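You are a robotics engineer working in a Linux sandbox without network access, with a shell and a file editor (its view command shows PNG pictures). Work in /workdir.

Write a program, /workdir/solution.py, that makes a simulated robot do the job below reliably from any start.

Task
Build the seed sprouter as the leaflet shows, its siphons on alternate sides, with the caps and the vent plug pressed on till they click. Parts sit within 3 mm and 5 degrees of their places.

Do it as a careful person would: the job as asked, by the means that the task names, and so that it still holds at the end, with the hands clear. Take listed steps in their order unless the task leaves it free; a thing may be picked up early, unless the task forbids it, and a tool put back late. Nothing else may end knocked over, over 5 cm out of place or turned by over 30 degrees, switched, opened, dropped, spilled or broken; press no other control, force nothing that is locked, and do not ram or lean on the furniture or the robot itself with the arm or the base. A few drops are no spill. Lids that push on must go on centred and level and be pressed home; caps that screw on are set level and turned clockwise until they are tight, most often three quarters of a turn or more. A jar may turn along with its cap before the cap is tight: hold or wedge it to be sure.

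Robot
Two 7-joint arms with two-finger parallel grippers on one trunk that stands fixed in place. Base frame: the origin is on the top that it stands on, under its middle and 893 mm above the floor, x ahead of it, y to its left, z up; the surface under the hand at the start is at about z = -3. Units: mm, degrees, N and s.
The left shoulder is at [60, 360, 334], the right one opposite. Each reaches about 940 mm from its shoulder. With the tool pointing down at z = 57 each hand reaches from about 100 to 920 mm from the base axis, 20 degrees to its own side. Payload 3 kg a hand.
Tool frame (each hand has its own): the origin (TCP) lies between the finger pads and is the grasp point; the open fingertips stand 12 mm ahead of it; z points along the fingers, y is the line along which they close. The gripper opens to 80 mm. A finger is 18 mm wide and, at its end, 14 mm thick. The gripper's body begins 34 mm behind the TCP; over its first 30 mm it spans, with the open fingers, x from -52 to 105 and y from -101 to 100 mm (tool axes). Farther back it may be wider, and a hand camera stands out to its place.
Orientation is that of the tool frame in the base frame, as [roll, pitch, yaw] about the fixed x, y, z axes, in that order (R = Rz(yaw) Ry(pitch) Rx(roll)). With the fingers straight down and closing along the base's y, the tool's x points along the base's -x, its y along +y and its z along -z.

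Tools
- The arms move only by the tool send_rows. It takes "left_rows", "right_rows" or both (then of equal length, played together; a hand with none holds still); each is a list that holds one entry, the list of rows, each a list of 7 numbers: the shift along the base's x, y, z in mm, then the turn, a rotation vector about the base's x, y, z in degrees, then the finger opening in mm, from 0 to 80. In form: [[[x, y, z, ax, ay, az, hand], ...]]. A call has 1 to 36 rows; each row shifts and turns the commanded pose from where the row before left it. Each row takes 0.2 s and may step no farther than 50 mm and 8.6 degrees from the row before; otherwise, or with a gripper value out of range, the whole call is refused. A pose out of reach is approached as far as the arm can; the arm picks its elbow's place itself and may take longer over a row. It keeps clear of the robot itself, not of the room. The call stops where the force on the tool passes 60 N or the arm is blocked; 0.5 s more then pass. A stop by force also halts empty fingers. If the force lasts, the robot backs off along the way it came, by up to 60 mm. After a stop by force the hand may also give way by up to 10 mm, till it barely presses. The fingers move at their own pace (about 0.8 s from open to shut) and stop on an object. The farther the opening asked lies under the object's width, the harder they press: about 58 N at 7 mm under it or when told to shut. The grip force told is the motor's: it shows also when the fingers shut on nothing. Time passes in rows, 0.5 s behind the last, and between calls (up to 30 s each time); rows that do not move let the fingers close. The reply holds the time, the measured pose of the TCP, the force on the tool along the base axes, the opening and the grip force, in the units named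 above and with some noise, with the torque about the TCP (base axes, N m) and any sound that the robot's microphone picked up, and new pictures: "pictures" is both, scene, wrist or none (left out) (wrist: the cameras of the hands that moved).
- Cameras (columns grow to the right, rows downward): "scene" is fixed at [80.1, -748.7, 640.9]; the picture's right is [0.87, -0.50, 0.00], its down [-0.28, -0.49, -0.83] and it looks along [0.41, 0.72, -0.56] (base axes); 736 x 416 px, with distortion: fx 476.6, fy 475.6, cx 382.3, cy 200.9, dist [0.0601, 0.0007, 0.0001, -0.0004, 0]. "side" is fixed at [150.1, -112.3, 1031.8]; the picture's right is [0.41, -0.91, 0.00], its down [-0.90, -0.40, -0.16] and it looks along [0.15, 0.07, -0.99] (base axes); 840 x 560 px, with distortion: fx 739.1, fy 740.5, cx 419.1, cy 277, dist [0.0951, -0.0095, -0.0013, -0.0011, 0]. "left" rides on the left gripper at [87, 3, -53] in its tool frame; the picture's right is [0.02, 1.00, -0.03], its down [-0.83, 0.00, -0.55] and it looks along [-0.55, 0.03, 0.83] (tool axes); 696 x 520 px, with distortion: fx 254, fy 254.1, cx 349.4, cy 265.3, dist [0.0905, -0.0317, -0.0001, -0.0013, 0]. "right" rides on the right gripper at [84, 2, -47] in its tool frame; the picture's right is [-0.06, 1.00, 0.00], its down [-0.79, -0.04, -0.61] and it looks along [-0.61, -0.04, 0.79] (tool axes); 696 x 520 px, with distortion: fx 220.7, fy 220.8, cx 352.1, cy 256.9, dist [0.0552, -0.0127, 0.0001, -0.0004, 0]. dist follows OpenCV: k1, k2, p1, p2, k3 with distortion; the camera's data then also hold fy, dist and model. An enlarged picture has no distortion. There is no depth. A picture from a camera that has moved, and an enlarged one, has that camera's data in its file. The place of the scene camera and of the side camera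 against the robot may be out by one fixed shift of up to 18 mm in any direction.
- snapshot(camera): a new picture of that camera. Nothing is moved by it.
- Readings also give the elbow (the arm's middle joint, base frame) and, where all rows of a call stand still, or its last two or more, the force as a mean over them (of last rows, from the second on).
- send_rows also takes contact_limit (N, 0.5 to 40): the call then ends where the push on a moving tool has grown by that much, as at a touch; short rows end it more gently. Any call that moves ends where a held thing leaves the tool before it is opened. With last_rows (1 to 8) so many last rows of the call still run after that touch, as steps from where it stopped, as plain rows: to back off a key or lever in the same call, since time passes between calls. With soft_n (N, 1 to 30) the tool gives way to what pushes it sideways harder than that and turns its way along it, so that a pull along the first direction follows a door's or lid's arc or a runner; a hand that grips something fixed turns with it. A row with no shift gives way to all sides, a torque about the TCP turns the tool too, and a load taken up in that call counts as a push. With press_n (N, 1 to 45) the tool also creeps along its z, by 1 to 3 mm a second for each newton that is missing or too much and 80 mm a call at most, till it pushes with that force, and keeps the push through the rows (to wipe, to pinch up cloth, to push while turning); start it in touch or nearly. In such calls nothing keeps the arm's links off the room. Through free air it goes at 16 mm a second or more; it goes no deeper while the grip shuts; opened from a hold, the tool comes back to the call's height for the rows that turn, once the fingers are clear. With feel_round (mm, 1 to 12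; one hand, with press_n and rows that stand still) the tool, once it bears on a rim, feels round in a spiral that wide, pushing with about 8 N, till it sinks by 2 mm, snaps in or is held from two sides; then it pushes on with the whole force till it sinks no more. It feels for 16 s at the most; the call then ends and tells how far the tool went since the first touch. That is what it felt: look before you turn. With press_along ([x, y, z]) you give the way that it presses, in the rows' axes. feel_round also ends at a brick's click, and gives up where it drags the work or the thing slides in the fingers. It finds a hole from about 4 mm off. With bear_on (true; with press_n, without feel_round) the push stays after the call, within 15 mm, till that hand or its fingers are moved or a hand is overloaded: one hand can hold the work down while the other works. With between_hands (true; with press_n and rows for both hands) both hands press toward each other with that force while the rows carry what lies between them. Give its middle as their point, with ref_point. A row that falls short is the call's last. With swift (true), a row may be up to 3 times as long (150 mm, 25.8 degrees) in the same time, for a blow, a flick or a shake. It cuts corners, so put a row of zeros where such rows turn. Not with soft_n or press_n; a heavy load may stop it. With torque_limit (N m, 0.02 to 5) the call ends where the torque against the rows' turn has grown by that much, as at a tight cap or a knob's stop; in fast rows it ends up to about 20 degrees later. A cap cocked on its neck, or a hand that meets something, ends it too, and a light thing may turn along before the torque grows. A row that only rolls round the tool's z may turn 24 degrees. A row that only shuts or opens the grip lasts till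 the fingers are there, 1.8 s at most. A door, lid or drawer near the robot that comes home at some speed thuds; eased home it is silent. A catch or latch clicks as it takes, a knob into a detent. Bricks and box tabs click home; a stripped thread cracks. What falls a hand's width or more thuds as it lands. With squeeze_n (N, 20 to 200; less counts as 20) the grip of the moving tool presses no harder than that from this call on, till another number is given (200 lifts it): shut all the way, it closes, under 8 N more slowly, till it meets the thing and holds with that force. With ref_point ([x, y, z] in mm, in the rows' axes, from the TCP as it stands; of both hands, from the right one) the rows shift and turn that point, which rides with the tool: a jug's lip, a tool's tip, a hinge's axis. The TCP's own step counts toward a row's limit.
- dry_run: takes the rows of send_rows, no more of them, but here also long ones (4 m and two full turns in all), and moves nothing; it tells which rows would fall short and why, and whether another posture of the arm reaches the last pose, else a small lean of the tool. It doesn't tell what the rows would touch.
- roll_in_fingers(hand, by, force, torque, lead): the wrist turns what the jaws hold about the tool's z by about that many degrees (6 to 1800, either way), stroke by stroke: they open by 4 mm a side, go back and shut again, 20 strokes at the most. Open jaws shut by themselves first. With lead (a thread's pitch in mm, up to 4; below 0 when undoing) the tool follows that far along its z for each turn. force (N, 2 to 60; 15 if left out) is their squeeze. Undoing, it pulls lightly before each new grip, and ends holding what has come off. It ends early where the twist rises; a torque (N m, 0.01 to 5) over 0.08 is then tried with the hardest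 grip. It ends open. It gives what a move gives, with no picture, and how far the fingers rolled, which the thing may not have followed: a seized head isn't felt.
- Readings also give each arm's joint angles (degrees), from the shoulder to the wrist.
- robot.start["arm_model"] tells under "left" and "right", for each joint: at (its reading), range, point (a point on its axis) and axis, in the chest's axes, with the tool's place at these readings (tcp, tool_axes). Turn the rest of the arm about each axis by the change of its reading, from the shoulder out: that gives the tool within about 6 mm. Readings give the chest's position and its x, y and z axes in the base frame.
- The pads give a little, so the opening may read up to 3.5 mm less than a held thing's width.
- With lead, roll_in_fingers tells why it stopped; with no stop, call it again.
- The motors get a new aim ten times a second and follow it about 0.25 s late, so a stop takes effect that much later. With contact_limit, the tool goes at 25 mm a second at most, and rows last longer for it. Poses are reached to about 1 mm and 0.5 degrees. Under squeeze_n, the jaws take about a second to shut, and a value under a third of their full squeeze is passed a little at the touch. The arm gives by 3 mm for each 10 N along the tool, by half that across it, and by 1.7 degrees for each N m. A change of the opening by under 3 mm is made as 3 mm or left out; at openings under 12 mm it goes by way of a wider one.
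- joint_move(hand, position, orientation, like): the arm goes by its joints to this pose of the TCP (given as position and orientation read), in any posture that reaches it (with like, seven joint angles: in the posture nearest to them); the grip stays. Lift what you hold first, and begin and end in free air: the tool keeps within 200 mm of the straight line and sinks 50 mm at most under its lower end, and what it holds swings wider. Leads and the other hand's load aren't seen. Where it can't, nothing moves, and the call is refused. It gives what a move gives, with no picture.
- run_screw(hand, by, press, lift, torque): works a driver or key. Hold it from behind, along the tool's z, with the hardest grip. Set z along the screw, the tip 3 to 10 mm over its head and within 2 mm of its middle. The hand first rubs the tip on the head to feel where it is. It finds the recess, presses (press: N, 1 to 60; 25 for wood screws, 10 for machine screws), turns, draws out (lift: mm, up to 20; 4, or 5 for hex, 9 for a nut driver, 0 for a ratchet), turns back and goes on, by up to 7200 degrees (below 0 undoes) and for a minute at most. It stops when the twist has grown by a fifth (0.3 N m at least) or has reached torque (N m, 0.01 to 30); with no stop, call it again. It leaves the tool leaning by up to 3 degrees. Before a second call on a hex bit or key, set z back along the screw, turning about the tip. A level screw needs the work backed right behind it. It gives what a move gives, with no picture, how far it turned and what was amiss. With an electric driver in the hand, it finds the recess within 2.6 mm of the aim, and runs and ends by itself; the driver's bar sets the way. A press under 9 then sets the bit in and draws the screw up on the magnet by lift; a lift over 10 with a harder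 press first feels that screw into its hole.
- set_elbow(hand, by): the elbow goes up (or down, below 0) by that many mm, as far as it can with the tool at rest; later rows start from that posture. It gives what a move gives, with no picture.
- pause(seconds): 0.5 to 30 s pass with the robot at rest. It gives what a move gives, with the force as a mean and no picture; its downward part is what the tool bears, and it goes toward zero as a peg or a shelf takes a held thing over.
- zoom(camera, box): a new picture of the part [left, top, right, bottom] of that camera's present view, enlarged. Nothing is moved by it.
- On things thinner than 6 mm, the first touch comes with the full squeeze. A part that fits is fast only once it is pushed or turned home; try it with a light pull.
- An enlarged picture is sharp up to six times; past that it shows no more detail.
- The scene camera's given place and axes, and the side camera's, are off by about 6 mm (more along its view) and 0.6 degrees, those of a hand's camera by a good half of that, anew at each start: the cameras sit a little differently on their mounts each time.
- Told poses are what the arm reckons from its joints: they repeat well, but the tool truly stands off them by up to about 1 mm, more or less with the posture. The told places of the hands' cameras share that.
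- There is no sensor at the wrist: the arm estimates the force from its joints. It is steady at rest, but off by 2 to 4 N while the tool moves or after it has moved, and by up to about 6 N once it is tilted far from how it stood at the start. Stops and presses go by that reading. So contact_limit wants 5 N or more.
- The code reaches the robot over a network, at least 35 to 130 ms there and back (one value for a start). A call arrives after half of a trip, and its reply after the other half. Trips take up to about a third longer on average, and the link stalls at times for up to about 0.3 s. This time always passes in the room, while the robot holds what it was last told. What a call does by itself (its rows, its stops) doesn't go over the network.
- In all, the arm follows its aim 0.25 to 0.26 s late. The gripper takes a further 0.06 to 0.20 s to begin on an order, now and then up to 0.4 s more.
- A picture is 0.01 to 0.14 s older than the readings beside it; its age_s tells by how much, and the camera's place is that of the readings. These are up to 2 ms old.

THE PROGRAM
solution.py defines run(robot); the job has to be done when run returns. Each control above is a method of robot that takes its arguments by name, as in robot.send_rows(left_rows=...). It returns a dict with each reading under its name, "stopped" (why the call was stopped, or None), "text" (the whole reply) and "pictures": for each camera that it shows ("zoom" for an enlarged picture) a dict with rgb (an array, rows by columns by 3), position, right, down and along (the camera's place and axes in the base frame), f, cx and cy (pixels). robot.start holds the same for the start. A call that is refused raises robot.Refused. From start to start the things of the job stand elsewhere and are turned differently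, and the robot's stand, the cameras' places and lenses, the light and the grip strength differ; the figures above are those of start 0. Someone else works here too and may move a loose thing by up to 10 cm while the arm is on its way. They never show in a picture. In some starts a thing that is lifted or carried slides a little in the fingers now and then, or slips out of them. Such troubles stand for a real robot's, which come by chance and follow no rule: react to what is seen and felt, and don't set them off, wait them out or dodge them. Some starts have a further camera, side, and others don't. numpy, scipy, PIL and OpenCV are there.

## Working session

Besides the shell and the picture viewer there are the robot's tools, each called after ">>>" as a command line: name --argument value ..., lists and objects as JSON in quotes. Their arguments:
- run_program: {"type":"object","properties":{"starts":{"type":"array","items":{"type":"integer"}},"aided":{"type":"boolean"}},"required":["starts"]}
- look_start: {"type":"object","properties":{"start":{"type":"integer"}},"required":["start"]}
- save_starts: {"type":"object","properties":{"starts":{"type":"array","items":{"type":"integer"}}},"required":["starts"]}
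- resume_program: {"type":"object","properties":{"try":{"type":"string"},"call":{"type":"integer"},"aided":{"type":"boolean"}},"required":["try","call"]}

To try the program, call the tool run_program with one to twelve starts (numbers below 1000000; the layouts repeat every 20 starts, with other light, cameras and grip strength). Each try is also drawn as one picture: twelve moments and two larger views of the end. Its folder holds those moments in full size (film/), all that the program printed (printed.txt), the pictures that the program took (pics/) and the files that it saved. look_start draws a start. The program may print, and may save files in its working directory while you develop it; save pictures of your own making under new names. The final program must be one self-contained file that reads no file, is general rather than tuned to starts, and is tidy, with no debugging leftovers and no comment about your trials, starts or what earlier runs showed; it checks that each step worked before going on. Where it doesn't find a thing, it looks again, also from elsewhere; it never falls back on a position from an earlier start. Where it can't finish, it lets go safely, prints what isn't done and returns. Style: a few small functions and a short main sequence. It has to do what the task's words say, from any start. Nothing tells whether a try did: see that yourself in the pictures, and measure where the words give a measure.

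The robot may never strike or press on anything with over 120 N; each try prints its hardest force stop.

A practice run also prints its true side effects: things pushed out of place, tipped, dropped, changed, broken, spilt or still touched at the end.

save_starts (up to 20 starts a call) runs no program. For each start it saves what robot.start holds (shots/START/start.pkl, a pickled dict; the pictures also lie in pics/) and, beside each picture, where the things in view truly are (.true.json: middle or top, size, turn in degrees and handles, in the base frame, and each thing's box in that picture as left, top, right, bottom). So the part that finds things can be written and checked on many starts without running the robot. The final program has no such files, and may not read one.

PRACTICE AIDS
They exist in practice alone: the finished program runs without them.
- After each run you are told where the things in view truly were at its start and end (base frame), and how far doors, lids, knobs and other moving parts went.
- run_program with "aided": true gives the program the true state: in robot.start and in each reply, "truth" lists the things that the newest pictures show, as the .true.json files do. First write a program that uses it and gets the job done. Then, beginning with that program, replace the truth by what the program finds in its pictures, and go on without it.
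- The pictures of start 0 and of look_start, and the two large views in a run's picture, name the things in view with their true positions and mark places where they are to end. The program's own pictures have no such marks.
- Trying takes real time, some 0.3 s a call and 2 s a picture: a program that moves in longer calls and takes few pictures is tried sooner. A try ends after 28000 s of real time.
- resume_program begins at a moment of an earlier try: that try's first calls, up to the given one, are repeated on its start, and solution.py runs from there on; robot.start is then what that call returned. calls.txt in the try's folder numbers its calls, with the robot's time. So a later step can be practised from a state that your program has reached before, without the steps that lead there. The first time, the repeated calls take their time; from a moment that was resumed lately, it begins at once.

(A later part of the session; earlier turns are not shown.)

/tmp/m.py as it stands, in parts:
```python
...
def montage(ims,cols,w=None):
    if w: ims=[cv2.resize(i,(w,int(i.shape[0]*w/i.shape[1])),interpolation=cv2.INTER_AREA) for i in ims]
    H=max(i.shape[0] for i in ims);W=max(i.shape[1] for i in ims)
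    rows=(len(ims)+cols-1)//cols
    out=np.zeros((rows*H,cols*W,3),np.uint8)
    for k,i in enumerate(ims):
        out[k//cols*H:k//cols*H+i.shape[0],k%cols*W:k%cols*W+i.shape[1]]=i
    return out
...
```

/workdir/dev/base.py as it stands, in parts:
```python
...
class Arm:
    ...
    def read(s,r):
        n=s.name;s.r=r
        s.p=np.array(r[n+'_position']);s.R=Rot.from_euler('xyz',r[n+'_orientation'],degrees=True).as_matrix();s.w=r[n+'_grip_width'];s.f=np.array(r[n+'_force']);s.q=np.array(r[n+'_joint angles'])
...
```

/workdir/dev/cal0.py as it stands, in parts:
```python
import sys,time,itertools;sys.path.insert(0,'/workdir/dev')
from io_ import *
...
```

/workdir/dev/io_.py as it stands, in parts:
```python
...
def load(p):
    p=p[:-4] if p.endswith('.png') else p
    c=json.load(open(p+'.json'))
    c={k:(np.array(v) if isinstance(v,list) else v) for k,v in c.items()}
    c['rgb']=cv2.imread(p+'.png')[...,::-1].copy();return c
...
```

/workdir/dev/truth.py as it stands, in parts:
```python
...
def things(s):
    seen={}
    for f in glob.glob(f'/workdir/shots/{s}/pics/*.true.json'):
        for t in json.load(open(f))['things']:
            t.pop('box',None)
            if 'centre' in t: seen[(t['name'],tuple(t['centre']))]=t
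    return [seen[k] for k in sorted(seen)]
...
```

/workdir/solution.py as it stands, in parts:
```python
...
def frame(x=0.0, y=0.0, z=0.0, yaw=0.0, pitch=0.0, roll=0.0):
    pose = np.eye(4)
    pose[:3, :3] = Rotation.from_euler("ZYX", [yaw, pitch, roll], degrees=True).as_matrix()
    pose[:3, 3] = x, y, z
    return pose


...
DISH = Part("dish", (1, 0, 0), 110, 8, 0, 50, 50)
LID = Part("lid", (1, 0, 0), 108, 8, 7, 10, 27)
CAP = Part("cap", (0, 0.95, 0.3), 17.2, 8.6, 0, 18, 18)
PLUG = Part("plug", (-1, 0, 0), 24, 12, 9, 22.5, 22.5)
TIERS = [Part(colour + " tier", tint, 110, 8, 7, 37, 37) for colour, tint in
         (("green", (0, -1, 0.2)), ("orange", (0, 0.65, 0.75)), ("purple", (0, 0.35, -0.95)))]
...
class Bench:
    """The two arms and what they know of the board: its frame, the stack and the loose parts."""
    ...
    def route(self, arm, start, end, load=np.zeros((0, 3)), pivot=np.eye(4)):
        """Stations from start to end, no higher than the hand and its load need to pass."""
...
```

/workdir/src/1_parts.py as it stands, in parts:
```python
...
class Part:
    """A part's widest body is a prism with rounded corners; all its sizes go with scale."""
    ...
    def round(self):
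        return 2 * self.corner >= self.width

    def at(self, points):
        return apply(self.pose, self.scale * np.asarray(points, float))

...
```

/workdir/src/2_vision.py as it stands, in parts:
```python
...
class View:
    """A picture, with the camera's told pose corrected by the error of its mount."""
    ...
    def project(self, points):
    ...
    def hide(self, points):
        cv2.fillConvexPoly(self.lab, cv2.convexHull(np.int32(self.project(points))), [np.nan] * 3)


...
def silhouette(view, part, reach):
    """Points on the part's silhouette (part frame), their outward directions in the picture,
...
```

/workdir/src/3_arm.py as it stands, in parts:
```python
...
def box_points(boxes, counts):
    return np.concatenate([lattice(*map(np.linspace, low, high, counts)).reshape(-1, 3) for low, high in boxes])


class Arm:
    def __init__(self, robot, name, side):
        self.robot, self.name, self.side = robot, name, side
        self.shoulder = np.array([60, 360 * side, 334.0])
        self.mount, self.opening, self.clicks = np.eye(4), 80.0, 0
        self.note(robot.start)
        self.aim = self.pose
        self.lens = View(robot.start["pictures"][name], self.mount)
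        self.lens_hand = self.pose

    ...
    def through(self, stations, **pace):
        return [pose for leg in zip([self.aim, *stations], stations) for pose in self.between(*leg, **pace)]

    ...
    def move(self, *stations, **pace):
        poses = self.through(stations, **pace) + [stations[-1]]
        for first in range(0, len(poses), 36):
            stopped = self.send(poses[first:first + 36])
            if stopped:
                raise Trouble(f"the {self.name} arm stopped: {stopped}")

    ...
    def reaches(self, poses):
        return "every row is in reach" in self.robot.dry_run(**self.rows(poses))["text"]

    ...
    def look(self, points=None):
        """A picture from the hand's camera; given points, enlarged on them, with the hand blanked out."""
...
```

```bash
cd /workdir && cat src/5_job.py src/9_dev.py dev/mk.sh; cat dev/m.py dev/io_.py dev/truth.py; ls runs; cat runs/009_start13/log.txt
```

```text
# ---------------------------------------------------------------- the job

HOVER = 60.0


class Bench:
    """The two arms and what they know of the board: its frame, the stack and the loose parts."""

    def __init__(self, robot):
        self.arms = [Arm(robot, "left", 1), Arm(robot, "right", -1)]
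        self.board, self.scale = np.eye(4), 1.0
        self.stack, self.loose = [], []

    # ---- clearance

    def clearance(self, points):
        """How near the points come to the stack, the loose parts, the leaflet or the board's ends."""
        x, y, z = apply(inverse(self.board), points).T
        leaflet = np.maximum(0.87 * (122 - y) + 0.5 * z, z - 265)
        ends = np.maximum(500 - abs(x), z - 240)
        return min(d.min() for d in (leaflet, ends, *(part_distance(p, points) for p in self.stack + self.loose)))

    def strain(self, arm, pose, fingers):
        """How awkward a hand pose is; infinite where the hand has no room or the arm no reach."""
        stretch, twist = arm.stretch(pose), abs(arm.twist(pose))
        if twist > 150 or not 170 < stretch < 712:
            return np.inf
        body = apply(pose, BODY_POINTS)
        room = min(self.clearance(body), self.clearance(apply(pose, fingers)) + 4,
                   body[:, 2].min() - self.board[2, 3] + 2)
        bases = [np.linalg.norm(body[:, :2] - other.shoulder[:2], axis=1).min() - (0 if other is arm else 25)
                 for other in self.arms]
        if room < 6 or min(bases) < 85:
            return np.inf
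        return (max(0, 240 - stretch, stretch - 680) + max(0, 115 - min(bases)) + max(0, twist - 125)
                + 2 * max(0, 25 - self.clearance(body)) + 0.02 * (stretch + twist))

    def route(self, arm, start, end, load=np.zeros((0, 3)), pivot=np.eye(4)):
        """Stations from start to end, no higher than the hand and its load need to pass."""
        points = np.r_[BODY_POINTS, box_points(finger_boxes(arm.opening), (2, 2, 2)), load]
        for height in np.arange(40, 400, 15):
            up, over = (raised(pose, max(0, height - pose[2, 3])) for pose in (start, end))
            swept = np.concatenate([apply(pose, points) for pose in arm.between(up, over, 15, pivot=pivot)])
            if self.clearance(swept) > 15:
                break
        return [up, over, end]

    def go(self, arm, end):
        for other in self.arms:
            if other is not arm:
                self.park(other)
        arm.move(*self.route(arm, arm.aim, end))

    def park(self, arm):
        home = frame(470, 470 * arm.side, 400)
        if np.abs(arm.pose - home).max() > 3:
            arm.move(*self.route(arm, arm.aim, frame(440, 300 * arm.side, 300)), home, step=45)
            arm.note(arm.robot.joint_move(hand=arm.name, position=home[:3, 3].tolist(),
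                                          orientation=[180, 0, 180], like=[-15, -25, 0, 134, 0, 71, -15]))
            arm.aim = arm.pose

    # ---- looking

    def look_down(self, arm, eye, points):
        heading = np.angle(complex(*(eye - arm.shoulder)[:2]), deg=True) / 2
        self.go(arm, frame(*eye, heading, LOOK_DOWN) @ frame(88, 0, -51))
        if arm.opening < 80:
            arm.grip(80)
        return arm.look(points)

    def calibrate(self):
        for arm in self.arms:
            arm.move(raised(arm.aim, max(0, 400 - arm.aim[2, 3])), frame(470, 470 * arm.side, 400))
        for arm in self.arms:
            views = []
            for x, y, z, yaw, pitch in ((420, 280, 310, -45, -5), (400, 60, 300, 0, -10), (430, -20, 300, 45, 10),
                                        (430, 170, 300, -70, 10), (420, 50, 330, -170, 45),
                                        (400, -130, 330, -120, 60), (360, -40, 330, -90, LOOK_DOWN)):
                arm.move(frame(x, y * arm.side, z, yaw * arm.side, pitch))
                views.append(arm.look())
            arm.mount = mount_error(views)
            if not self.stack:
                self.find_dish(arm)
            self.park(arm)

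    def find_dish(self, arm):
        region = [[200, -280], [500, 280]]
        view = arm.look(lattice(*np.transpose(region), [DISH.high]).reshape(-1, 3))
        for dish in candidates(view, DISH, frame(), region, 3):
            views = [self.look_down(arm, dish.at([shift, shift, 230]), dish.hull()) for shift in (-42, 42)]
            dish, support = fit(dish, views, [5, 5, 8, 3, 0, 0, 0.03], 5)
            if support > 0.7 and abs(dish.pose[2, 3]) < 20:
                x, y, z, yaw = coords(dish.pose)[:4]
                dish.pose = self.board = frame(x, y, z, (yaw + 45) % 90 - 135)
                self.stack, self.scale = [dish], dish.scale
                return
        raise Trouble("the drip dish was not found")

    def survey(self):
        """Find the parts that lie on the board, each arm looking at its own half."""
        found = []
        for arm in self.arms:
            region = np.sort(np.c_[[-40 * arm.side, -BOARD[1, 0] * arm.side], BOARD[:, 1]], axis=0)
            corners = apply(self.board, lattice(*region.T, [20]).reshape(-1, 3))
            view = self.look_down(arm, apply(self.board, [-220 * arm.side, -10, 400]), corners)
            for kind in (*TIERS, LID, CAP, PLUG):
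                for guess in candidates(view, replace(kind, scale=self.scale), self.board, region, 3):
                    if guess.score < 0.4 or any(np.linalg.norm((guess.pose - p.pose)[:2, 3]) < (guess.width + p.width) / 2.2 for p in found + self.stack):
                        continue
                    close = arm.look(guess.hull())
                    part, support = fit(guess, [close], [5, 5, 0, 5, 0, 0, 0], 5)
                    if support > 0.6:
                        found.append(siphon_ahead(part, close) if "tier" in part.name else part)
        self.loose = found

    def inspect(self, arm, part):
        """Measure a part of the stack from straight above."""
        view = self.look_down(arm, part.at([0, 0, part.top + 180]), part.hull())
        return fit(part, [view], [3, 3, 3, 3, 2, 2, 0], 5)

    # ---- moving parts

    def plan(self, part, goal):
        """The arm, grasp and final pose of the part that take the least strain and are in reach."""
        holds, width = grasps(part)
        taking, leaving = (box_points(finger_boxes(width + gap), (4, 4, 3)) for gap in (16, 10))
        options = []
        for arm, hold in itertools.product(self.arms, holds):
            cost = self.strain(arm, part.pose @ hold, taking) + abs(coords(hold)[4])
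            if np.isfinite(cost):
                ends = [(cost + self.strain(arm, end @ hold, leaving), arm, hold, end) for end in turned(part, goal)]
                options += [end for end in sorted(ends, key=lambda e: e[0])[:6:3] if np.isfinite(end[0])]
        for arm in self.arms:
            self.park(arm)
        for cost, arm, hold, end in sorted(options, key=lambda e: e[0])[:60]:
            take, leave = part.pose @ hold, end @ hold
            stations = [*self.route(arm, arm.aim, raised(take, HOVER)), take,
                        *self.carrying(arm, part, hold, raised(take, 20), raised(leave, HOVER))[0], leave]
            if arm.reaches(arm.through(stations, step=150, turn=35)[:36]):
                return arm, hold, inverse(goal) @ end
        raise Trouble(f"no arm can bring the {part.name} to its place")

    def carrying(self, arm, part, hold, start, end):
        held = replace(part, pose=inverse(hold))
        pivot = frame(*held.pose[:3, 3])
        return self.route(arm, start, end, held.hull(), pivot), pivot

    def take(self, arm, part, hold):
        """Look at the part from close by, grip it and return it as it lies in the hand's frame."""
        width = grasps(part)[1]
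        self.go(arm, raised(part.pose @ hold, HOVER))
        if arm.opening < 80:
            arm.grip(80)
        part, support = fit(part, [arm.look(part.hull())], [3, 3, 0, 0 if part.round else 3, 0, 0, 0], 4)
        if support < 0.6:
            raise Trouble(f"the {part.name} is no longer where it was")
        arm.grip(width + 16)
        arm.move(raised(part.pose @ hold, 35))
        if arm.ease(part.pose @ hold, 12):
            raise Trouble(f"the fingers met something on their way to the {part.name}")
        arm.grip(0)
        if abs(arm.width - width + 0.5) > 1 + width / 10:
            raise Trouble(f"the fingers missed the {part.name}")
        part, support = fit(part, [arm.look(part.hull())], [1, 1, 0.3, 0 if part.round else 2, 0.3, 0.3, 0], 3)
        return replace(part, pose=inverse(arm.pose) @ part.pose)

    def bring(self, name, base, seat):
        self.survey()
        parts = [p for p in self.loose if p.name == name]
        if not parts:
            raise Trouble(f"the {name} was not found")
        part = parts[0]
        self.loose.remove(part)
        arm, hold, turn = self.plan(part, base.pose @ seat)
        seen, support = self.inspect(arm, base)
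        base.pose = frame(*coords(seen.pose)[:4])
        goal = base.pose @ seat @ turn
        self.park(arm)
        held = self.take(arm, part, hold)
        hold = inverse(held.pose)
        arm.move(raised(arm.aim, 20), step=8)
        stations, pivot = self.carrying(arm, part, hold, arm.aim, raised(goal @ hold, HOVER))
        arm.move(*stations, step=20, turn=6, pivot=pivot)
        part = replace(held, pose=arm.pose @ held.pose)
        part, support = fit(part, [arm.look(part.hull())], [2, 2, 2, 0 if part.round else 2, 3, 3, 0], 4)
        arm.move(raised(goal @ hold, 18), step=10)
        clicks = arm.clicks
        arm.ease(raised(goal @ hold, -2), 10 if part.round else 20)
        log("gap", coords(inverse(goal) @ arm.pose @ held.pose))
        if part.round:
            arm.look(replace(held, pose=arm.pose @ held.pose).hull())
            arm.press(45, 2, feel_round=3)
            log("pressed", coords(inverse(goal) @ arm.pose @ held.pose))
        arm.grip(grasps(part)[1] + 10)
        arm.move(raised(arm.aim, HOVER), step=15)
        seen, support = self.inspect(arm, replace(part, pose=goal))
        log("RESULT", name, arm.name, coords(inverse(goal) @ seen.pose), support)
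        self.stack.append(seen)
        return seen


def siphon_ahead(tier, view):
    """The tier, turned by quarters so that its x points to the siphon."""
    ring = np.exp(1j * np.linspace(0, 2 * np.pi, 40))[:, None] * np.arange(0, 12, 0.4) + SIPHON_OFFSET
    spots = np.stack([ring.real, ring.imag, 0 * ring.real + SIPHON_FOOT], -1)
    turns = [replace(tier, pose=tier.pose @ frame(yaw=yaw)) for yaw in range(0, 360, 90)]
    marks = [np.nanmean(np.diff(blur(view.sample(view.project(t.at(spots)))[..., 0], 1.5)) ** 2) for t in turns]
    log("siphon", np.array(marks) / max(marks))
    return turns[np.nanargmax(marks)]


def run(robot):
    bench = Bench(robot)
    bench.calibrate()
    base = bench.stack[0]
    for level, kind in enumerate(TIERS):
        base = bench.bring(kind.name, base, frame(0, 0, (base.top - kind.low) * bench.scale, 180 * (level > 0)))
        bench.bring("cap", base, frame(SIPHON_OFFSET * bench.scale, 0, SIPHON_FOOT * bench.scale))
    lid = bench.bring("lid", base, frame(z=(base.top - LID.low) * bench.scale))
    bench.bring("plug", lid, frame(z=(LID.top - PLUG.low) * bench.scale))
    for arm in bench.arms:
        bench.park(arm)


# ================= development wrapper
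import pickle as _pk, traceback as _tb
np.set_printoptions(precision=2, suppress=True, linewidth=220)
_log = open("log.txt", "w")
def log(*a):
    print(*[round(float(x), 2) if isinstance(x, (float, np.floating)) else x for x in a], file=_log, flush=True)
    if a and str(a[0]).startswith("!"): print(*a)
class _Proxy:
    def __init__(s, r): s.r = r; s.start = r.start; s.Refused = r.Refused; s.n = 0
    def __getattr__(s, name):
        def call(**k):
            s.n += 1
            r = getattr(s.r, name)(**k)
            if name in ("zoom", "snapshot"):
                for p in r["pictures"].values(): p["n"] = s.n
            elif name == "dry_run": log("  ", s.n, "dry", list(k)[0], r["text"][:170])
            else:
                h = k.get("hand") or ("left" if "left_rows" in k else "right")
                extra = {a: b for a, b in r.items() if not a.startswith(("left_", "right_", "chest", "text", "pict", "clock", "truth")) and "joints allow" not in a and b is not None}
                log("  ", s.n, r.get("clock"), name[:5], h[0], {a: b for a, b in k.items() if a in ("contact_limit", "press_n", "feel_round")} or "", r[h + "_position"], "F", r[h + "_force"], "w", r[h + "_grip_width"], "q", np.int32(r[h + "_joint angles"]), extra or "")
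            return r
        return call
_vi = View.__init__
def _init(s, p, m): _vi(s, p, m); s.n = p.get("n"); s.rgb = p["rgb"]; s.mount = m; s.hidden = []
View.__init__ = _init
_vh = View.hide
def _hide(s, p): _vh(s, p); s.hidden.append(p)
View.hide = _hide
_fit = fit; _fits = []
def fit(part, views, spread, reach, *a, **k):
    new, q = _fit(part, views, spread, reach, *a, **k)
    who = _tb.extract_stack()[-2].name
    log("fit", who, part.name, [v.n for v in views], "score", getattr(part, "score", ""), "q", q, coords(new.pose), "d", coords(inverse(part.pose) @ new.pose), round(new.scale * 110, 2))
    _fits.append(dict(who=who, part=dict(vars(part)), new=new.pose, q=q, spread=spread, reach=reach, more=(a, k), views=[(v.n, v.mount, v.hidden) for v in views]))
    return new, q
_cand = candidates
def candidates(view, kind, ground, region, count):
    c = _cand(view, kind, ground, region, count)
    _fits.append(dict(who="cand", part=dict(vars(kind)), ground=ground, region=region, views=[(view.n, view.mount, view.hidden)]))
    return c
_me = mount_error
def mount_error(v):
    m = _me(v); log("mount", coords(m)); return m
_run = run
def run(robot):
    try: _run(_Proxy(robot))
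    except Exception: log("!", _tb.format_exc()[-700:])
    _pk.dump(_fits, open("fits.pkl", "wb"))
cd /workdir
if [ "$1" = final ]; then cat src/[1-8]_*.py | grep -v '#DEV' | grep -v -E '^\s*log\(' > solution.py; else cat src/[1-9]_*.py > solution.py; fi
python3 -m py_compile solution.py
import cv2,numpy as np,sys
def montage(ims,cols,w=None):
    if w: ims=[cv2.resize(i,(w,int(i.shape[0]*w/i.shape[1])),interpolation=cv2.INTER_AREA) for i in ims]
    H=max(i.shape[0] for i in ims);W=max(i.shape[1] for i in ims)
    rows=(len(ims)+cols-1)//cols
    out=np.zeros((rows*H,cols*W,3),np.uint8)
    for k,i in enumerate(ims):
        out[k//cols*H:k//cols*H+i.shape[0],k%cols*W:k%cols*W+i.shape[1]]=i
    return out
if __name__=='__main__':
    cv2.imwrite(sys.argv[1],montage([cv2.imread(f) for f in sys.argv[4:]],int(sys.argv[2]),int(sys.argv[3])))
import json,glob,cv2,numpy as np
def load(p):
    p=p[:-4] if p.endswith('.png') else p
    c=json.load(open(p+'.json'))
    c={k:(np.array(v) if isinstance(v,list) else v) for k,v in c.items()}
    c['rgb']=cv2.imread(p+'.png')[...,::-1].copy();return c
def pics(run,name): return [load(p) for p in sorted(glob.glob(f'{run}/pics/*_{name}.png'))]
import pickle,json,glob,numpy as np
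def things(s):
    seen={}
    for f in glob.glob(f'/workdir/shots/{s}/pics/*.true.json'):
        for t in json.load(open(f))['things']:
            t.pop('box',None)
            if 'centre' in t: seen[(t['name'],tuple(t['centre']))]=t
    return [seen[k] for k in sorted(seen)]
if __name__=='__main__':
  import os
  for s in sorted(map(int,os.listdir('/workdir/shots')),key=lambda s:(s%20,s)):
    T=things(s); d=pickle.load(open(f'/workdir/shots/{s}/start.pkl','rb'))
    dish=[t for t in T if t['name']=='drip dish']
    o=f"{s:6d} {'S' if 'side' in d['pictures'] else '-'} "
    tilts=[t['tilt'] for t in T if t.get('tilt')]
    pl=[t for t in T if t['name']=='vent plug']
    if pl: o+=f"plugR {np.hypot(pl[0]['centre'][0]-60,pl[0]['centre'][1]+360):.0f} "
    if dish:
        c=np.array(dish[0]['centre'][:2]);a=np.radians(dish[0]['yaw']);R=np.array([[np.cos(a),np.sin(a)],[-np.sin(a),np.cos(a)]])
        o+=f"dish {c[0]:.0f},{c[1]:.0f},{dish[0]['yaw']:.0f} sz{dish[0]['size'][0]:.0f} z{dish[0]['foot_top_z'][0]:.0f}|"
        for t in T:
            n=t['name'].split()[-1]
            if n in('tier','lid','cap','plug','leaflet','bottle'):
                p=R@(t['centre'][:2]-c); o+=f" {n[:2]} {p[0]:.0f},{p[1]:.0f}"
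    print(o,tilts)
002_start1
003_start13
005_start13
006_start6
007_start6
008_start0
008_start1
008_start2
008_start4
008_start6
008_start9
009_start13
   1 3.1 send_ l  [470.3, 469.9, 400.6] F [1.4, -0.8, -0.8] w 79.9 q [ -4 -24  -9 133  -3  70 -11] 
   2 7.3 send_ r  [469.7, -470.4, 400.2] F [0.7, -0.4, -0.9] w 79.9 q [  3 -25 -15 133  -6  71  -9] 
   3 9.7 send_ l  [420.6, 279.8, 309.8] F [0.5, -0.4, -0.3] w 79.9 q [ 14 -33  -2 155   1  53 -33] 
   5 12.2 send_ l  [400.5, 58.9, 301.1] F [-0.7, 1.1, 0.8] w 79.9 q [ 11 -20  31 144   4  45  38] 
   7 14.7 send_ l  [431.2, -20.7, 301.3] F [0.1, 1.1, 0.1] w 79.9 q [  7   0  35 124  12  57  81] 
   9 19.1 send_ l  [430.5, 169.9, 300.8] F [-0.5, -1.3, 0.0] w 79.9 q [  8 -17  20 139   0  63 -42] 
   11 23.2 send_ l  [420.7, 49.9, 331.2] F [-1.1, -0.8, 0.2] w 79.9 q [ 17 -22  29 148 -48  35 -85] 
   13 25.7 send_ l  [401.4, -129.7, 331.2] F [-1.2, -0.7, 1.0] w 79.9 q [ 41  39  41  78 -61 121 -39] 
   15 27.8 send_ l  [361.4, -40.5, 330.9] F [0.5, -0.4, 1.8] w 79.9 q [ 14  16  50 102 -25 100 -19] 
mount [-2.86 -2.86 -5.33 -0.43  0.07  0.07]
   18 33.4 send_ l  [342.5, -114.1, 138.8] F [-0.8, -0.3, 1.8] w 79.9 q [21 41 38 98 -8 80 33] 
   20 36.9 send_ l  [419.4, -17.3, 138.5] F [0.2, 0.6, 1.5] w 79.9 q [ 10  35  35 105  -6  78  26] 
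fit find_dish dish [19, 21] score 0.86 q 1.0 [341.66 -45.43  -0.22   7.11  -0.     0.  ] d [-0.28  0.61 -0.22  1.11 -0.    0.  ] 108.02
   22 40.9 send_ l  [470.5, 470.7, 401.8] F [0.9, 0.2, -0.5] w 79.9 q [-22 -24   6 133   3  70 -17] 
   23 41.9 joint l  [469.5, 469.8, 400.3] F [1.0, 0.4, -0.3] w 79.9 q [-15 -24   0 133   0  70 -15] 
   24 44.3 send_ r  [420.3, -280.0, 310.3] F [-0.5, 1.3, -2.1] w 79.9 q [ 21 -33 -10 155  -3  53 -29] 
   26 46.9 send_ r  [400.7, -59.9, 300.5] F [0.7, 1.1, -1.8] w 79.9 q [ 20 -18  22 144   0  45  42] 
   28 49.4 send_ r  [430.6, 19.7, 301.1] F [0.0, 0.6, -2.0] w 79.9 q [ 16   0  25 124  12  57  81] 
   30 53.7 send_ r  [430.4, -170.7, 301.4] F [0.9, 1.0, -0.1] w 79.9 q [ 16 -16  12 139  -3  64 -39] 
   32 57.8 send_ r  [420.6, -50.3, 331.6] F [1.6, 0.4, -1.0] w 79.9 q [ 26 -21  21 147 -52  38 -82] 
   34 60.3 send_ r  [400.8, 129.7, 331.3] F [1.6, 0.0, -1.8] w 79.9 q [ 46  36  33  79 -57 118 -41] 
   36 62.5 send_ r  [360.9, 39.8, 331.3] F [0.5, 2.1, -0.7] w 79.9 q [ 26  13  36 102 -22  99 -21] 
mount [-2.79 -1.78 -4.09 -0.2   0.07  0.16]
   38 69.8 send_ r  [470.6, -470.9, 402.2] F [0.4, 0.6, -1.3] w 79.9 q [-11 -23  -3 132  -1  71 -13] 
   39 70.6 joint r  [470.4, -470.3, 400.3] F [1.2, 0.5, -0.9] w 79.9 q [-15 -23   0 133   0  70 -15] 
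   40 74.2 send_ l  [344.8, 157.8, 307.4] F [0.3, -0.1, 0.2] w 79.9 q [  4 -11  25 132  10  93   6] 
fit survey green tier [42] score 0.62 q 0.85 [332.87 255.91  -0.22 -77.19  -0.    -0.  ] d [ 2.84 -0.73 -0.   -0.3  -0.   -0.  ] 108.02
siphon [0.05 0.1  1.   0.06]
fit survey purple tier [43] score 0.7 q 0.89 [352.13 113.33  -0.22 -69.49   0.    -0.  ] d [-1.41 -0.68 -0.    1.4   0.   -0.  ] 108.02
siphon [0.08 0.07 1.   0.06]
fit survey lid [44] score 0.47 q 0.32 [192.96 254.91  -0.22   7.09  -0.    -0.  ] d [-3.35 -0.75  0.    2.98 -0.   -0.  ] 108.02
fit survey cap [45] score 0.79 q 0.64 [210.16 150.11  -0.22 -82.89   0.    -0.  ] d [-0.31  1.71 -0.    0.    0.   -0.  ] 108.02
fit survey cap [46] score 0.78 q 0.58 [228.99  76.89  -0.22 -82.89  -0.    -0.  ] d [-1.33  1.33 -0.   -0.   -0.   -0.  ] 108.02
fit survey plug [47] score 0.46 q 0.22 [233.43  77.97  -0.22 -82.89   0.    -0.  ] d [ 0.16  1.88 -0.    0.    0.   -0.  ] 108.02
fit survey plug [48] score 0.43 q 0.34 [283.89 292.    -0.22 -82.89   0.    -0.  ] d [ 3.02  0.44 -0.   -0.    0.   -0.  ] 108.02
   49 79.4 send_ l  [469.6, 470.2, 399.3] F [0.3, -0.4, -1.0] w 79.9 q [-16 -24   1 133   0  70 -15] 
   50 80.2 joint l  [470.3, 470.2, 400.5] F [0.3, -0.4, -1.5] w 79.9 q [-16 -23   1 133   0  70 -15] 
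   51 83.2 send_ r  [400.5, -258.4, 307.3] F [0.9, 2.3, -0.4] w 79.9 q [ -3  -9  17 130   5  93   2] 
fit survey orange tier [53] score 0.68 q 0.71 [ 413.74 -338.63   -0.22  -28.2    -0.      0.  ] d [-1.06  1.86 -0.    0.7  -0.    0.  ] 108.02
siphon [0.04 1.   0.14 0.1 ]
fit survey lid [54] score 0.92 q 0.49 [ 375.26 -199.73   -0.22  -82.9     0.      0.  ] d [ 1.27  1.25  0.   -0.01  0.    0.  ] 108.02
fit survey lid [55] score 0.43 q 0.46 [ 269.99 -372.11   -0.22  -82.88    0.     -0.  ] d [ 1.3  -2.54  0.    0.01  0.   -0.  ] 108.02
fit survey lid [56] score 0.41 q 0.26 [ 258.94 -283.82   -0.22  -82.88    0.     -0.  ] d [ 0.32 -2.59  0.    0.01  0.   -0.  ] 108.02
fit survey cap [57] score 0.8 q 0.56 [ 250.47 -219.8    -0.22  -82.89    0.     -0.  ] d [ 0.75  1.93 -0.   -0.    0.   -0.  ] 108.02
fit survey cap [58] score 0.42 q 0.33 [ 480.05 -321.33   -0.22  -82.89   -0.      0.  ] d [-2.09 -4.81 -0.   -0.   -0.    0.  ] 108.02
fit survey plug [59] score 0.58 q 0.69 [ 256.21 -368.16   -0.22  -82.89   -0.     -0.  ] d [-0.32  0.27 -0.   -0.   -0.   -0.  ] 108.02
fit survey plug [60] score 0.46 q 0.23 [ 253.84 -217.23   -0.22  -82.89    0.     -0.  ] d [-2.39  1.59 -0.   -0.    0.   -0.  ] 108.02
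fit survey plug [61] score 0.41 q 0.56 [ 278.05 -346.51   -0.22  -82.89    0.      0.  ] d [-0.1  -0.38  0.    0.    0.    0.  ] 108.02
   62 88.8 send_ r  [469.6, -470.8, 399.2] F [0.6, -0.5, -1.2] w 79.9 q [-13 -24  -1 133   0  70 -14] 
   63 89.6 joint r  [469.5, -470.4, 400.4] F [0.4, 0.5, -1.1] w 79.9 q [-13 -24  -1 133   0  70 -14] 
   64 dry right_rows every row is in reach
   65 94.6 send_ r  [381.3, -27.2, 133.1] F [-0.1, 0.5, -1.4] w 79.9 q [ 14  24  28 118   0  72  20] 
fit inspect dish [66] score  q 1.0 [340.5  -45.21  -0.49 -82.92   0.08   0.01] d [-0.36 -1.12 -0.27 -0.03  0.08  0.01] 108.02
   67 98.5 send_ r  [471.3, -469.4, 399.9] F [-0.6, 0.8, -2.4] w 79.9 q [-14 -23   0 132   0  71 -14] 
   68 99.3 joint r  [470.0, -470.0, 400.0] F [0.9, 1.5, -1.7] w 79.9 q [-14 -23   0 133   0  71 -14] 
   69 106.4 send_ r  [322.5, 306.9, 86.4] F [0.0, 0.7, -1.4] w 79.9 q [  46   51   28   83  -28   51 -109] 
fit take green tier [70] score  q 0.89 [332.2  255.72  -0.22 102.78  -0.    -0.  ] d [-0.03  0.69 -0.   -0.03 -0.   -0.  ] 108.01
   71 108.3 send_ r  [321.8, 307.0, 86.7] F [1.3, 0.2, -1.2] w 18.7 q [  46   51   29   83  -28   51 -109] 
   72 109.4 send_ r  [320.9, 306.9, 61.8] F [0.8, 0.5, -1.1] w 18.7 q [  46   54   28   83  -29   50 -109] 
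   73 111.4 send_ r {'contact_limit': 12} [321.2, 307.2, 26.4] F [1.1, 1.3, -1.2] w 18.7 q [  47   58   26   81  -30   47 -109] 
   74 112.8 send_ r  [321.3, 307.1, 26.4] F [1.3, 1.0, -0.9] w 2.9 q [  47   58   26   81  -30   47 -109] 
fit take green tier [75] score  q 1.0 [332.84 256.03  -0.22 103.37  -0.02   0.04] d [ 0.16 -0.69  0.    0.59 -0.02  0.04] 108.01
   76 114.3 send_ r  [321.4, 306.4, 46.6] F [0.4, 0.2, -2.8] w 2.9 q [  46   55   27   82  -30   48 -109] 
   77 122.0 send_ r  [347.5, -97.0, 129.3] F [1.5, 0.9, -3.1] w 2.9 q [ 39  -2   3 158  -1  24  36] 
fit bring green tier [78] score  q 1.0 [341.07 -45.32 102.15 -82.61  -0.69   0.13] d [ 0.13 -0.29 -0.26 -0.08 -0.37 -0.01] 108.01
   79 123.9 send_ r  [347.4, -97.3, 86.7] F [0.1, -0.1, -2.4] w 2.9 q [ 38   6   3 157  -3  16  37] 
   80 125.3 send_ r {'contact_limit': 20} [348.0, -96.7, 68.6] F [-0.9, 1.0, 3.3] w 2.9 q [ 38   9   3 157  -3  13  38] 
gap [-0.29  1.32  0.16  0.39 -0.12  0.04]
   81 127.2 send_ r  [348.0, -96.7, 68.6] F [-0.6, 1.0, -1.0] w 13.0 q [ 38   9   3 157  -3  12  37] 
   82 128.8 send_ r  [347.5, -97.4, 127.1] F [0.3, 1.1, -1.1] w 13.0 q [ 38  -2   4 158   0  23  35] 
   83 131.2 send_ r  [380.9, -27.9, 162.8] F [-0.1, 1.5, -1.4] w 13.0 q [ 36  18   5 118   8  76  13] 
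   84 132.9 send_ r  [380.9, -27.9, 162.8] F [0.0, 1.6, -1.5] w 79.6 q [ 36  18   5 118   8  76  13] 
fit inspect green tier [85] score  q 1.0 [341.01 -44.27  41.39 -82.55   0.    -0.06] d [-0.88  0.62 -0.34  0.37  0.   -0.06] 108.01
RESULT green tier right [-0.88  0.62 -0.34  0.37  0.   -0.06] 1.0
   86 136.7 send_ r  [470.6, -470.2, 400.2] F [1.1, 0.6, -0.3] w 79.6 q [ 11 -26 -22 133 -10  71  -6] 
   87 138.3 joint r  [470.0, -470.2, 399.4] F [0.3, 0.6, -0.9] w 79.6 q [-15 -24   0 133   0  70 -15] 
   88 141.9 send_ l  [344.8, 158.1, 307.2] F [0.3, -0.2, 0.6] w 79.9 q [  3 -12  26 132  10  92   6] 
fit survey purple tier [90] score 0.7 q 1.0 [352.27 113.13  -0.22 -69.55  -0.    -0.  ] d [-1.18 -0.61 -0.    1.34 -0.   -0.  ] 108.01
siphon [0.09 0.09 1.   0.06]
fit survey lid [91] score 0.53 q 0.46 [353.98 274.83  -0.22 -82.9   -0.    -0.  ] d [-1.27  0.87  0.   -0.01 -0.   -0.  ] 108.02
fit survey cap [92] score 0.78 q 0.66 [210.15 150.    -0.22 -82.89   0.    -0.  ] d [-0.2   1.69 -0.    0.    0.   -0.  ] 108.02
fit survey cap [93] score 0.78 q 0.62 [228.93  76.79  -0.22 -82.89  -0.    -0.  ] d [-1.23  1.27 -0.    0.   -0.   -0.  ] 108.02
fit survey plug [94] score 0.42 q 0.42 [381.71 165.98  -0.22 -82.89   0.     0.  ] d [ 1.18 -0.09 -0.   -0.    0.    0.  ] 108.02
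   95 146.7 send_ l  [469.9, 470.2, 400.2] F [-0.7, -0.4, -1.6] w 79.9 q [-16 -24   1 133   0  70 -15] 
   96 147.5 joint l  [469.9, 470.0, 400.2] F [-0.7, -0.3, -1.7] w 79.9 q [-16 -24   1 133   0  70 -15] 
   97 150.5 send_ r  [401.6, -258.1, 308.0] F [0.0, 2.7, -1.4] w 79.6 q [ -2  -9  16 130   5  93   3] 
fit survey orange tier [99] score 0.68 q 1.0 [ 411.69 -337.5    -0.22  -28.2     0.      0.  ] d [-3.4   1.86 -0.    0.69  0.    0.  ] 108.02
siphon [0.05 1.   0.12 0.13]
fit survey lid [100] score 0.92 q 0.49 [ 373.21 -199.98   -0.22  -82.88    0.      0.  ] d [ 1.27 -0.81  0.    0.02  0.    0.  ] 108.02
fit survey lid [101] score 0.46 q 0.46 [ 270.1  -372.12   -0.22  -82.88    0.      0.  ] d [ 1.32 -0.44  0.    0.01  0.    0.  ] 108.02
fit survey lid [102] score 0.41 q 0.27 [ 259.08 -284.4    -0.22  -82.91    0.     -0.  ] d [ 0.91 -2.52 -0.   -0.02  0.   -0.  ] 108.02
fit survey cap [103] score 0.8 q 0.59 [ 250.49 -219.76   -0.22  -82.89    0.     -0.  ] d [ 0.71  0.96 -0.    0.    0.   -0.  ] 108.02
fit survey cap [104] score 0.43 q 0.33 [ 480.02 -321.27   -0.22  -82.89    0.      0.  ] d [-2.16 -4.84 -0.    0.    0.    0.  ] 108.02
fit survey plug [105] score 0.57 q 0.7 [ 256.18 -368.19   -0.22  -82.89   -0.      0.  ] d [-0.3   0.24 -0.    0.   -0.    0.  ] 108.02
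fit survey plug [106] score 0.47 q 0.23 [ 254.37 -217.56   -0.22  -82.89    0.      0.  ] d [-1.99  2.08 -0.   -0.    0.    0.  ] 108.02
fit survey plug [107] score 0.4 q 0.44 [ 277.88 -346.64   -0.22  -82.89    0.     -0.  ] d [-0.99 -0.56  0.    0.    0.   -0.  ] 108.02
   108 157.7 send_ r  [470.2, -470.3, 400.7] F [0.9, 1.2, -1.2] w 79.6 q [-15 -23   0 132   0  71 -14] 
   109 158.5 joint r  [470.2, -470.0, 400.6] F [1.4, 0.8, -1.8] w 79.6 q [-15 -24   0 133   0  70 -15] 
   110 dry right_rows every row is in reach
   111 163.4 send_ r  [380.2, -27.5, 162.1] F [0.8, 0.2, -0.6] w 79.6 q [ 13  21  29 118   1  76  20] 
fit inspect green tier [112] score  q 1.0 [341.03 -44.1   41.5  -82.54   0.    -0.03] d [-0.16  0.04  0.1   0.01 -0.    0.03] 108.01
   113 167.2 send_ r  [469.5, -470.4, 400.1] F [1.1, 0.9, -0.4] w 79.6 q [-14 -23   0 133   0  71 -14] 
   114 168.0 joint r  [469.5, -470.1, 400.0] F [1.1, 0.9, -0.5] w 79.6 q [-14 -23   0 133   0  71 -14] 
   115 174.2 send_ r  [210.2, 149.6, 72.5] F [1.0, 0.3, 0.2] w 79.6 q [ 32  30  38 128 -37  31  82] 
fit take cap [116] score  q 0.5 [209.47 150.    -0.22 -82.89   0.    -0.  ] d [-0.08 -0.67 -0.   -0.   -0.    0.  ] 108.02
! Traceback (most recent call last):
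  File "solution.py", line 684, in run
    try: _run(_Proxy(robot))
         ~~~~^^^^^^^^^^^^^^^
  File "solution.py", line 632, in run
    bench.bring("cap", base, frame(SIPHON_OFFSET * bench.scale, 0, SIPHON_FOOT * bench.scale))
    ~~~~~~~~~~~^^^^^^^^^^^^^^^^^^^^^^^^^^^^^^^^^^^^^^^^^^^^^^^^^^^^^^^^^^^^^^^^^^^^^^^^^^^^^^^
  File "solution.py", line 593, in bring
    held = self.take(arm, part, hold)
  File "solution.py", line 570, in take
    raise Trouble(f"the {part.name} is no longer where it was")
<run_path>.Trouble: the cap is no longer where it was
```

```bash
cd /workdir && ls runs/009_start13/pics | tr '\n' ' ' | head -c 3000; echo; sed -n 1,12p runs/009_start13/calls.txt; python3 -c "
import sys; sys.path.insert(0,'dev')
from truth import things
for t in things(13): print(t)
" | cut -c1-330
```

```text
000_left.json 000_left.png 000_right.json 000_right.png 000_scene.json 000_scene.png 000_side.json 000_side.png 005_left.json 005_left.png 007_left.json 007_left.png 010_left.json 010_left.png 013_left.json 013_left.png 015_left.json 015_left.png 018_left.json 018_left.png 020_left.json 020_left.png 021_zoom.json 021_zoom.png 024_zoom.json 024_zoom.png 026_zoom.json 026_zoom.png 031_right.json 031_right.png 034_right.json 034_right.png 036_right.json 036_right.png 039_right.json 039_right.png 041_right.json 041_right.png 044_right.json 044_right.png 046_right.json 046_right.png 051_zoom.json 051_zoom.png 052_zoom.json 052_zoom.png 053_zoom.json 053_zoom.png 055_zoom.json 055_zoom.png 056_zoom.json 056_zoom.png 057_zoom.json 057_zoom.png 058_zoom.json 058_zoom.png 059_zoom.json 059_zoom.png 064_zoom.json 064_zoom.png 065_zoom.json 065_zoom.png 066_zoom.json 066_zoom.png 067_zoom.json 067_zoom.png 068_zoom.json 068_zoom.png 069_zoom.json 069_zoom.png 070_zoom.json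 070_zoom.png 071_zoom.json 071_zoom.png 072_zoom.json 072_zoom.png 073_zoom.json 073_zoom.png 080_zoom.json 080_zoom.png 085_zoom.json 085_zoom.png 091_zoom.json 091_zoom.png 095_zoom.json 095_zoom.png 103_zoom.json 103_zoom.png 108_zoom.json 108_zoom.png 109_zoom.json 109_zoom.png 110_zoom.json 110_zoom.png 111_zoom.json 111_zoom.png 112_zoom.json 112_zoom.png 113_zoom.json 113_zoom.png 118_zoom.json 118_zoom.png 119_zoom.json 119_zoom.png 120_zoom.json 120_zoom.png 121_zoom.json 121_zoom.png 122_zoom.json 122_zoom.png 123_zoom.json 123_zoom.png 124_zoom.json 124_zoom.png 125_zoom.json 125_zoom.png 126_zoom.json 126_zoom.png 127_zoom.json 127_zoom.png 133_zoom.json 133_zoom.png 138_zoom.json 138_zoom.png 
1 3.1 s send_rows
2 7.3 s send_rows
3 9.7 s send_rows
4 9.8 s snapshot
5 12.2 s send_rows
6 12.3 s snapshot
7 14.7 s send_rows
8 14.8 s snapshot
9 19.1 s send_rows
10 19.2 s snapshot
11 23.2 s send_rows
12 23.3 s snapshot
{'name': 'drip dish', 'centre': [341.0, -45.0, 25.0], 'size': [108.0, 108.0, 49.0], 'yaw': -83.0, 'tilt': 0, 'foot_top_z': [1.0, 50.0]}
{'name': 'misting bottle trigger', 'centre': [203.0, 500.0, 177.0], 'handles': [[210.0, 499.0, 172.0]], 'moves': 'turns', 'axis': [0.05, 1.0, 0.0], 'pivot': [199.0, 500.0, 196.0], 'now': -0.0, 'shut_open': [0.0, 20.0]}
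{'name': 'siphon cap', 'centre': [210.0, 150.0, 9.0], 'size': [17.0, 17.0, 18.0], 'yaw': -58.0, 'tilt': 0, 'foot_top_z': [1.0, 18.0]}
{'name': 'siphon cap', 'centre': [229.0, 76.0, 9.0], 'size': [17.0, 17.0, 18.0], 'yaw': 119.0, 'tilt': 0, 'foot_top_z': [1.0, 18.0]}
{'name': 'siphon cap', 'centre': [251.0, -220.0, 9.0], 'size': [17.0, 17.0, 18.0], 'yaw': 121.0, 'tilt': 0, 'foot_top_z': [1.0, 18.0]}
{'name': 'sprouter kit board', 'centre': [312.0, -49.0, 2.0], 'size': [746.0, 275.0, 19.0], 'yaw': -83.0, 'tilt': 0, 'foot_top_z': [-7.0, 11.0]}
{'name': 'sprouter leaflet', 'centre': [551.0, 54.0, 119.0], 'size': [400.0, 184.0, 253.0], 'yaw': -83.0, 'tilt': 0, 'foot_top_z': [-7.0, 246.0]}
{'name': 'sprouter lid', 'centre': [375.0, -199.0, 14.0], 'size': [106.0, 106.0, 26.0], 'yaw': 97.0, 'tilt': 0, 'foot_top_z': [1.0, 27.0]}
{'name': 'sprouting tier', 'centre': [333.0, 255.0, 19.0], 'size': [108.0, 108.0, 36.0], 'yaw': 103.0, 'tilt': 0, 'foot_top_z': [1.0, 37.0]}
{'name': 'sprouting tier', 'centre': [352.0, 113.0, 19.0], 'size': [108.0, 108.0, 36.0], 'yaw': 110.0, 'tilt': 0, 'foot_top_z': [1.0, 37.0]}
{'name': 'sprouting tier', 'centre': [413.0, -338.0, 19.0], 'size': [108.0, 108.0, 36.0], 'yaw': 62.0, 'tilt': 0, 'foot_top_z': [1.0, 37.0]}
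{'name': 'vent plug', 'centre': [257.0, -369.0, 12.0], 'size': [24.0, 24.0, 22.0], 'yaw': -170.0, 'tilt': 0, 'foot_top_z': [1.0, 23.0]}
```

```bash
cd /workdir && cat > dev/lib.py <<'EOF'
import sys,glob,pickle,re,os
sys.path.insert(0,'/workdir/dev')
for f in sorted(glob.glob('/workdir/src/[1-8]_*.py')): exec(compile(open(f).read(),f,'exec'))
from io_ import load
from m import montage
from truth import things
np.set_printoptions(precision=2,suppress=True,linewidth=200)
def picmap(run):
    calls=[int(l.split()[0]) for l in open(f'{run}/calls.txt') if re.search('zoom|snapshot',l)]
    fs=sorted([f for f in glob.glob(f'{run}/pics/*.png') if not os.path.basename(f).startswith('000_')],key=lambda f:int(os.path.basename(f).split('_')[0]))
    return dict(zip(calls[len(calls)-len(fs):],fs))
def getview(run,n,mount=np.eye(4),hidden=()):
    p=load(picmap(run)[n]); v=View(p,mount); v.rgb=p['rgb']; v.n=n
    for h in hidden: v.hide(h)
    return v
def fits(run): return pickle.load(open(f'{run}/fits.pkl','rb'))
def mkpart(d): return Part(**{k:v for k,v in d.items() if k in Part.__dataclass_fields__})
def entry(run,n,name=None):
    e=[e for e in fits(run) if e['who']!='cand' and e['views'][0][0]==n and (name is None or name in e['part']['name'])][0]
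    return e,mkpart(e['part']),[getview(run,*v) for v in e['views']]
def dots(im,px,col,r=1):
    for p in px.reshape(-1,2):
        if np.all(np.abs(p)<5000): cv2.circle(im,tuple(np.int32(np.round(p*16))),16*r,col,-1,cv2.LINE_AA,4)
def overlay(v,part,reach=0.8):
    im=v.rgb[...,::-1].copy(); im[np.isnan(v.lab[...,0])]//=2
    pts,out,edges,fall=silhouette(v,part,reach)[:4]
    dots(im,v.project(part.at(pts)),(255,255,0),2); dots(im,edges,(0,255,255),1)
    return im
EOF
python3 - <<'EOF'
import sys; sys.path.insert(0,'/workdir/dev')
from lib import *
run='runs/009_start13'
ims=[]
for n in (116,92,100,105):
    e,p,vs=entry(run,n); ims.append(overlay(vs[0],replace(p,pose=e['new'])))
cv2.imwrite('/tmp/o.png',montage(ims,2,700))
EOF
```

```text
(no output)
```

View /tmp/o.png

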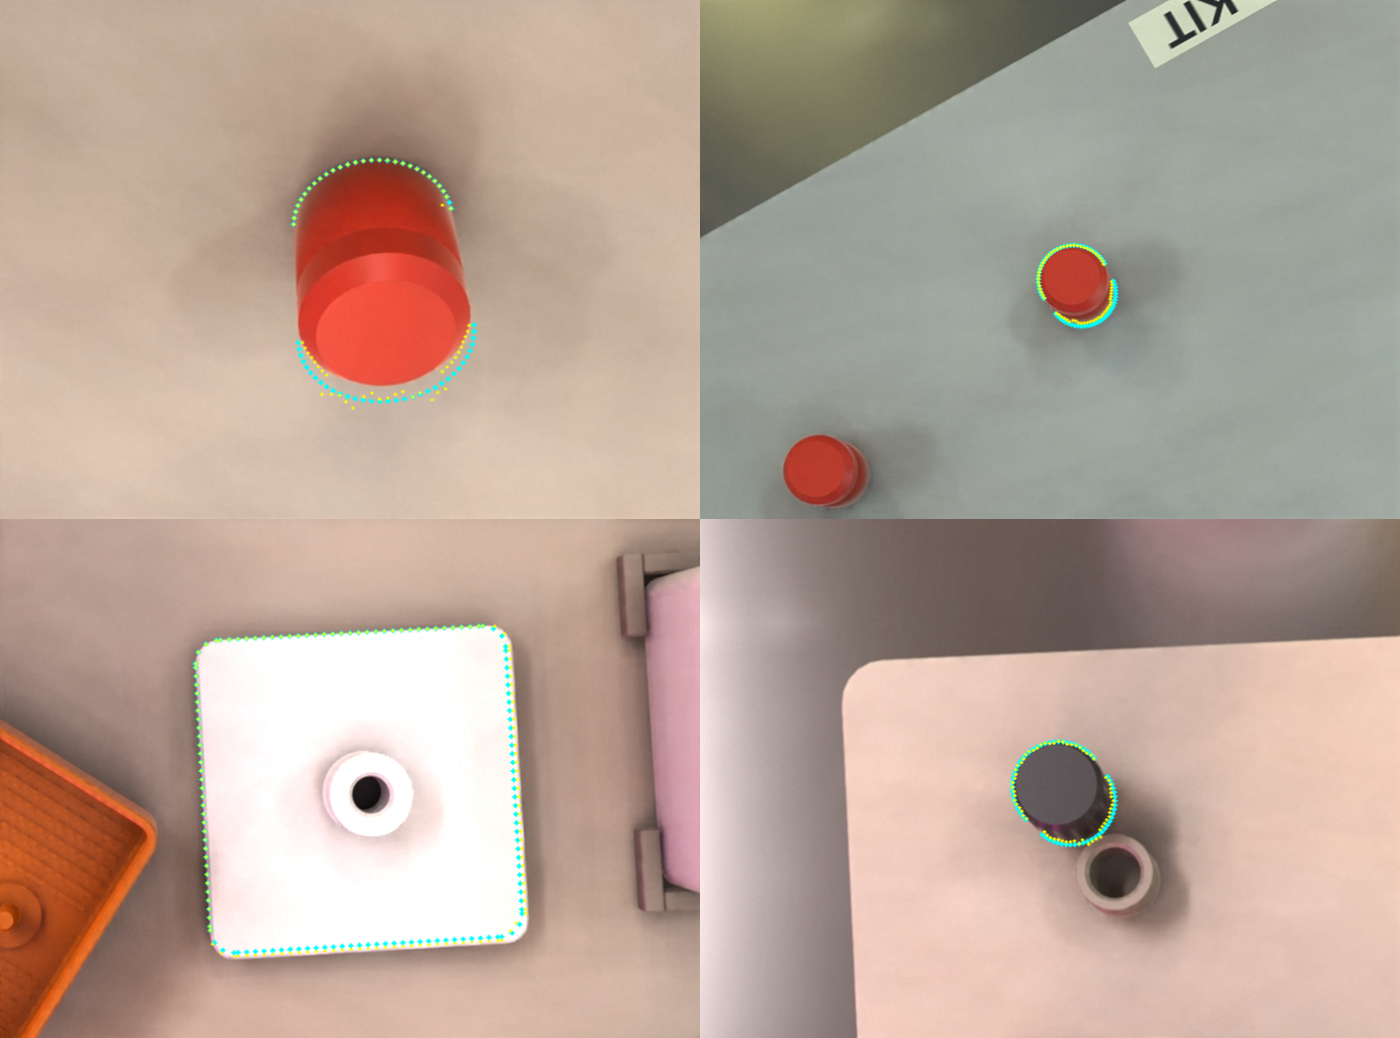

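```bash
cd /workdir && sed -i 's|self.lens = View(robot.start\["pictures"\]\[name\], self.mount)|self.lens = self.look()|' src/3_arm.py && cat > dev/x.py <<'EOF'
def run(robot):
    b=Bench(robot); L,R=b.arms
    R.mount=frame(-2.79,-1.78,-4.09,-0.2,0.07,0.16)
    b.board=frame(340.5,-45.2,0,-82.9); b.scale=108/110
    b.stack=[replace(DISH,pose=b.board,scale=b.scale)]
    cap=replace(CAP,pose=frame(250.5,-219.8,0)); plug=replace(PLUG,pose=frame(256.2,-368.2,0)); lid=replace(LID,pose=frame(374.5,-199.5,0,97)); tier=replace(TIERS[1],pose=frame(411.7,-337.5,0,61.8))
    b.loose=[cap,plug,lid,tier]
    def cube(p,r): return np.array(p)+box_points([[[-r,-r,-r],[r,r,r]]],(2,2,2))
    sip=tier.at([28,0,10])
    for name,p,r,z,views in (("cap",cap.at([0,0,9]),12,55,[(90,-10),(120,35),(180,0)]),("plug",plug.at([0,0,11]),16,45,[(-90,-12),(90,-10),(0,30)]),
                           ("siphon",sip,14,70,[(0,0),(90,0),(0,35),(-90,0)]),("lid",lid.at([0,0,14]),55,90,[(0,-15),(-90,-15),(0,35)])):
        for yaw,pitch in views:
            pose=frame(p[0],p[1],z+(30 if pitch>20 else 0),yaw,pitch)@frame(45 if pitch>20 else 0)
            try:
                if not R.reaches(R.through(b.route(R,R.aim,pose),step=150,turn=35)): print("no",name,yaw,pitch); continue
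                R.move(*b.route(R,R.aim,pose))
            except Trouble as e: print(e); continue
            v=R.look(cube(p,r)); print(name,yaw,pitch,v.n)
            if name=="lid": print(R.look(cube(p,18)).n)
EOF
cat src/[1-5]_*.py dev/x.py src/9_dev.py > solution.py
```

```text
(no output)
```

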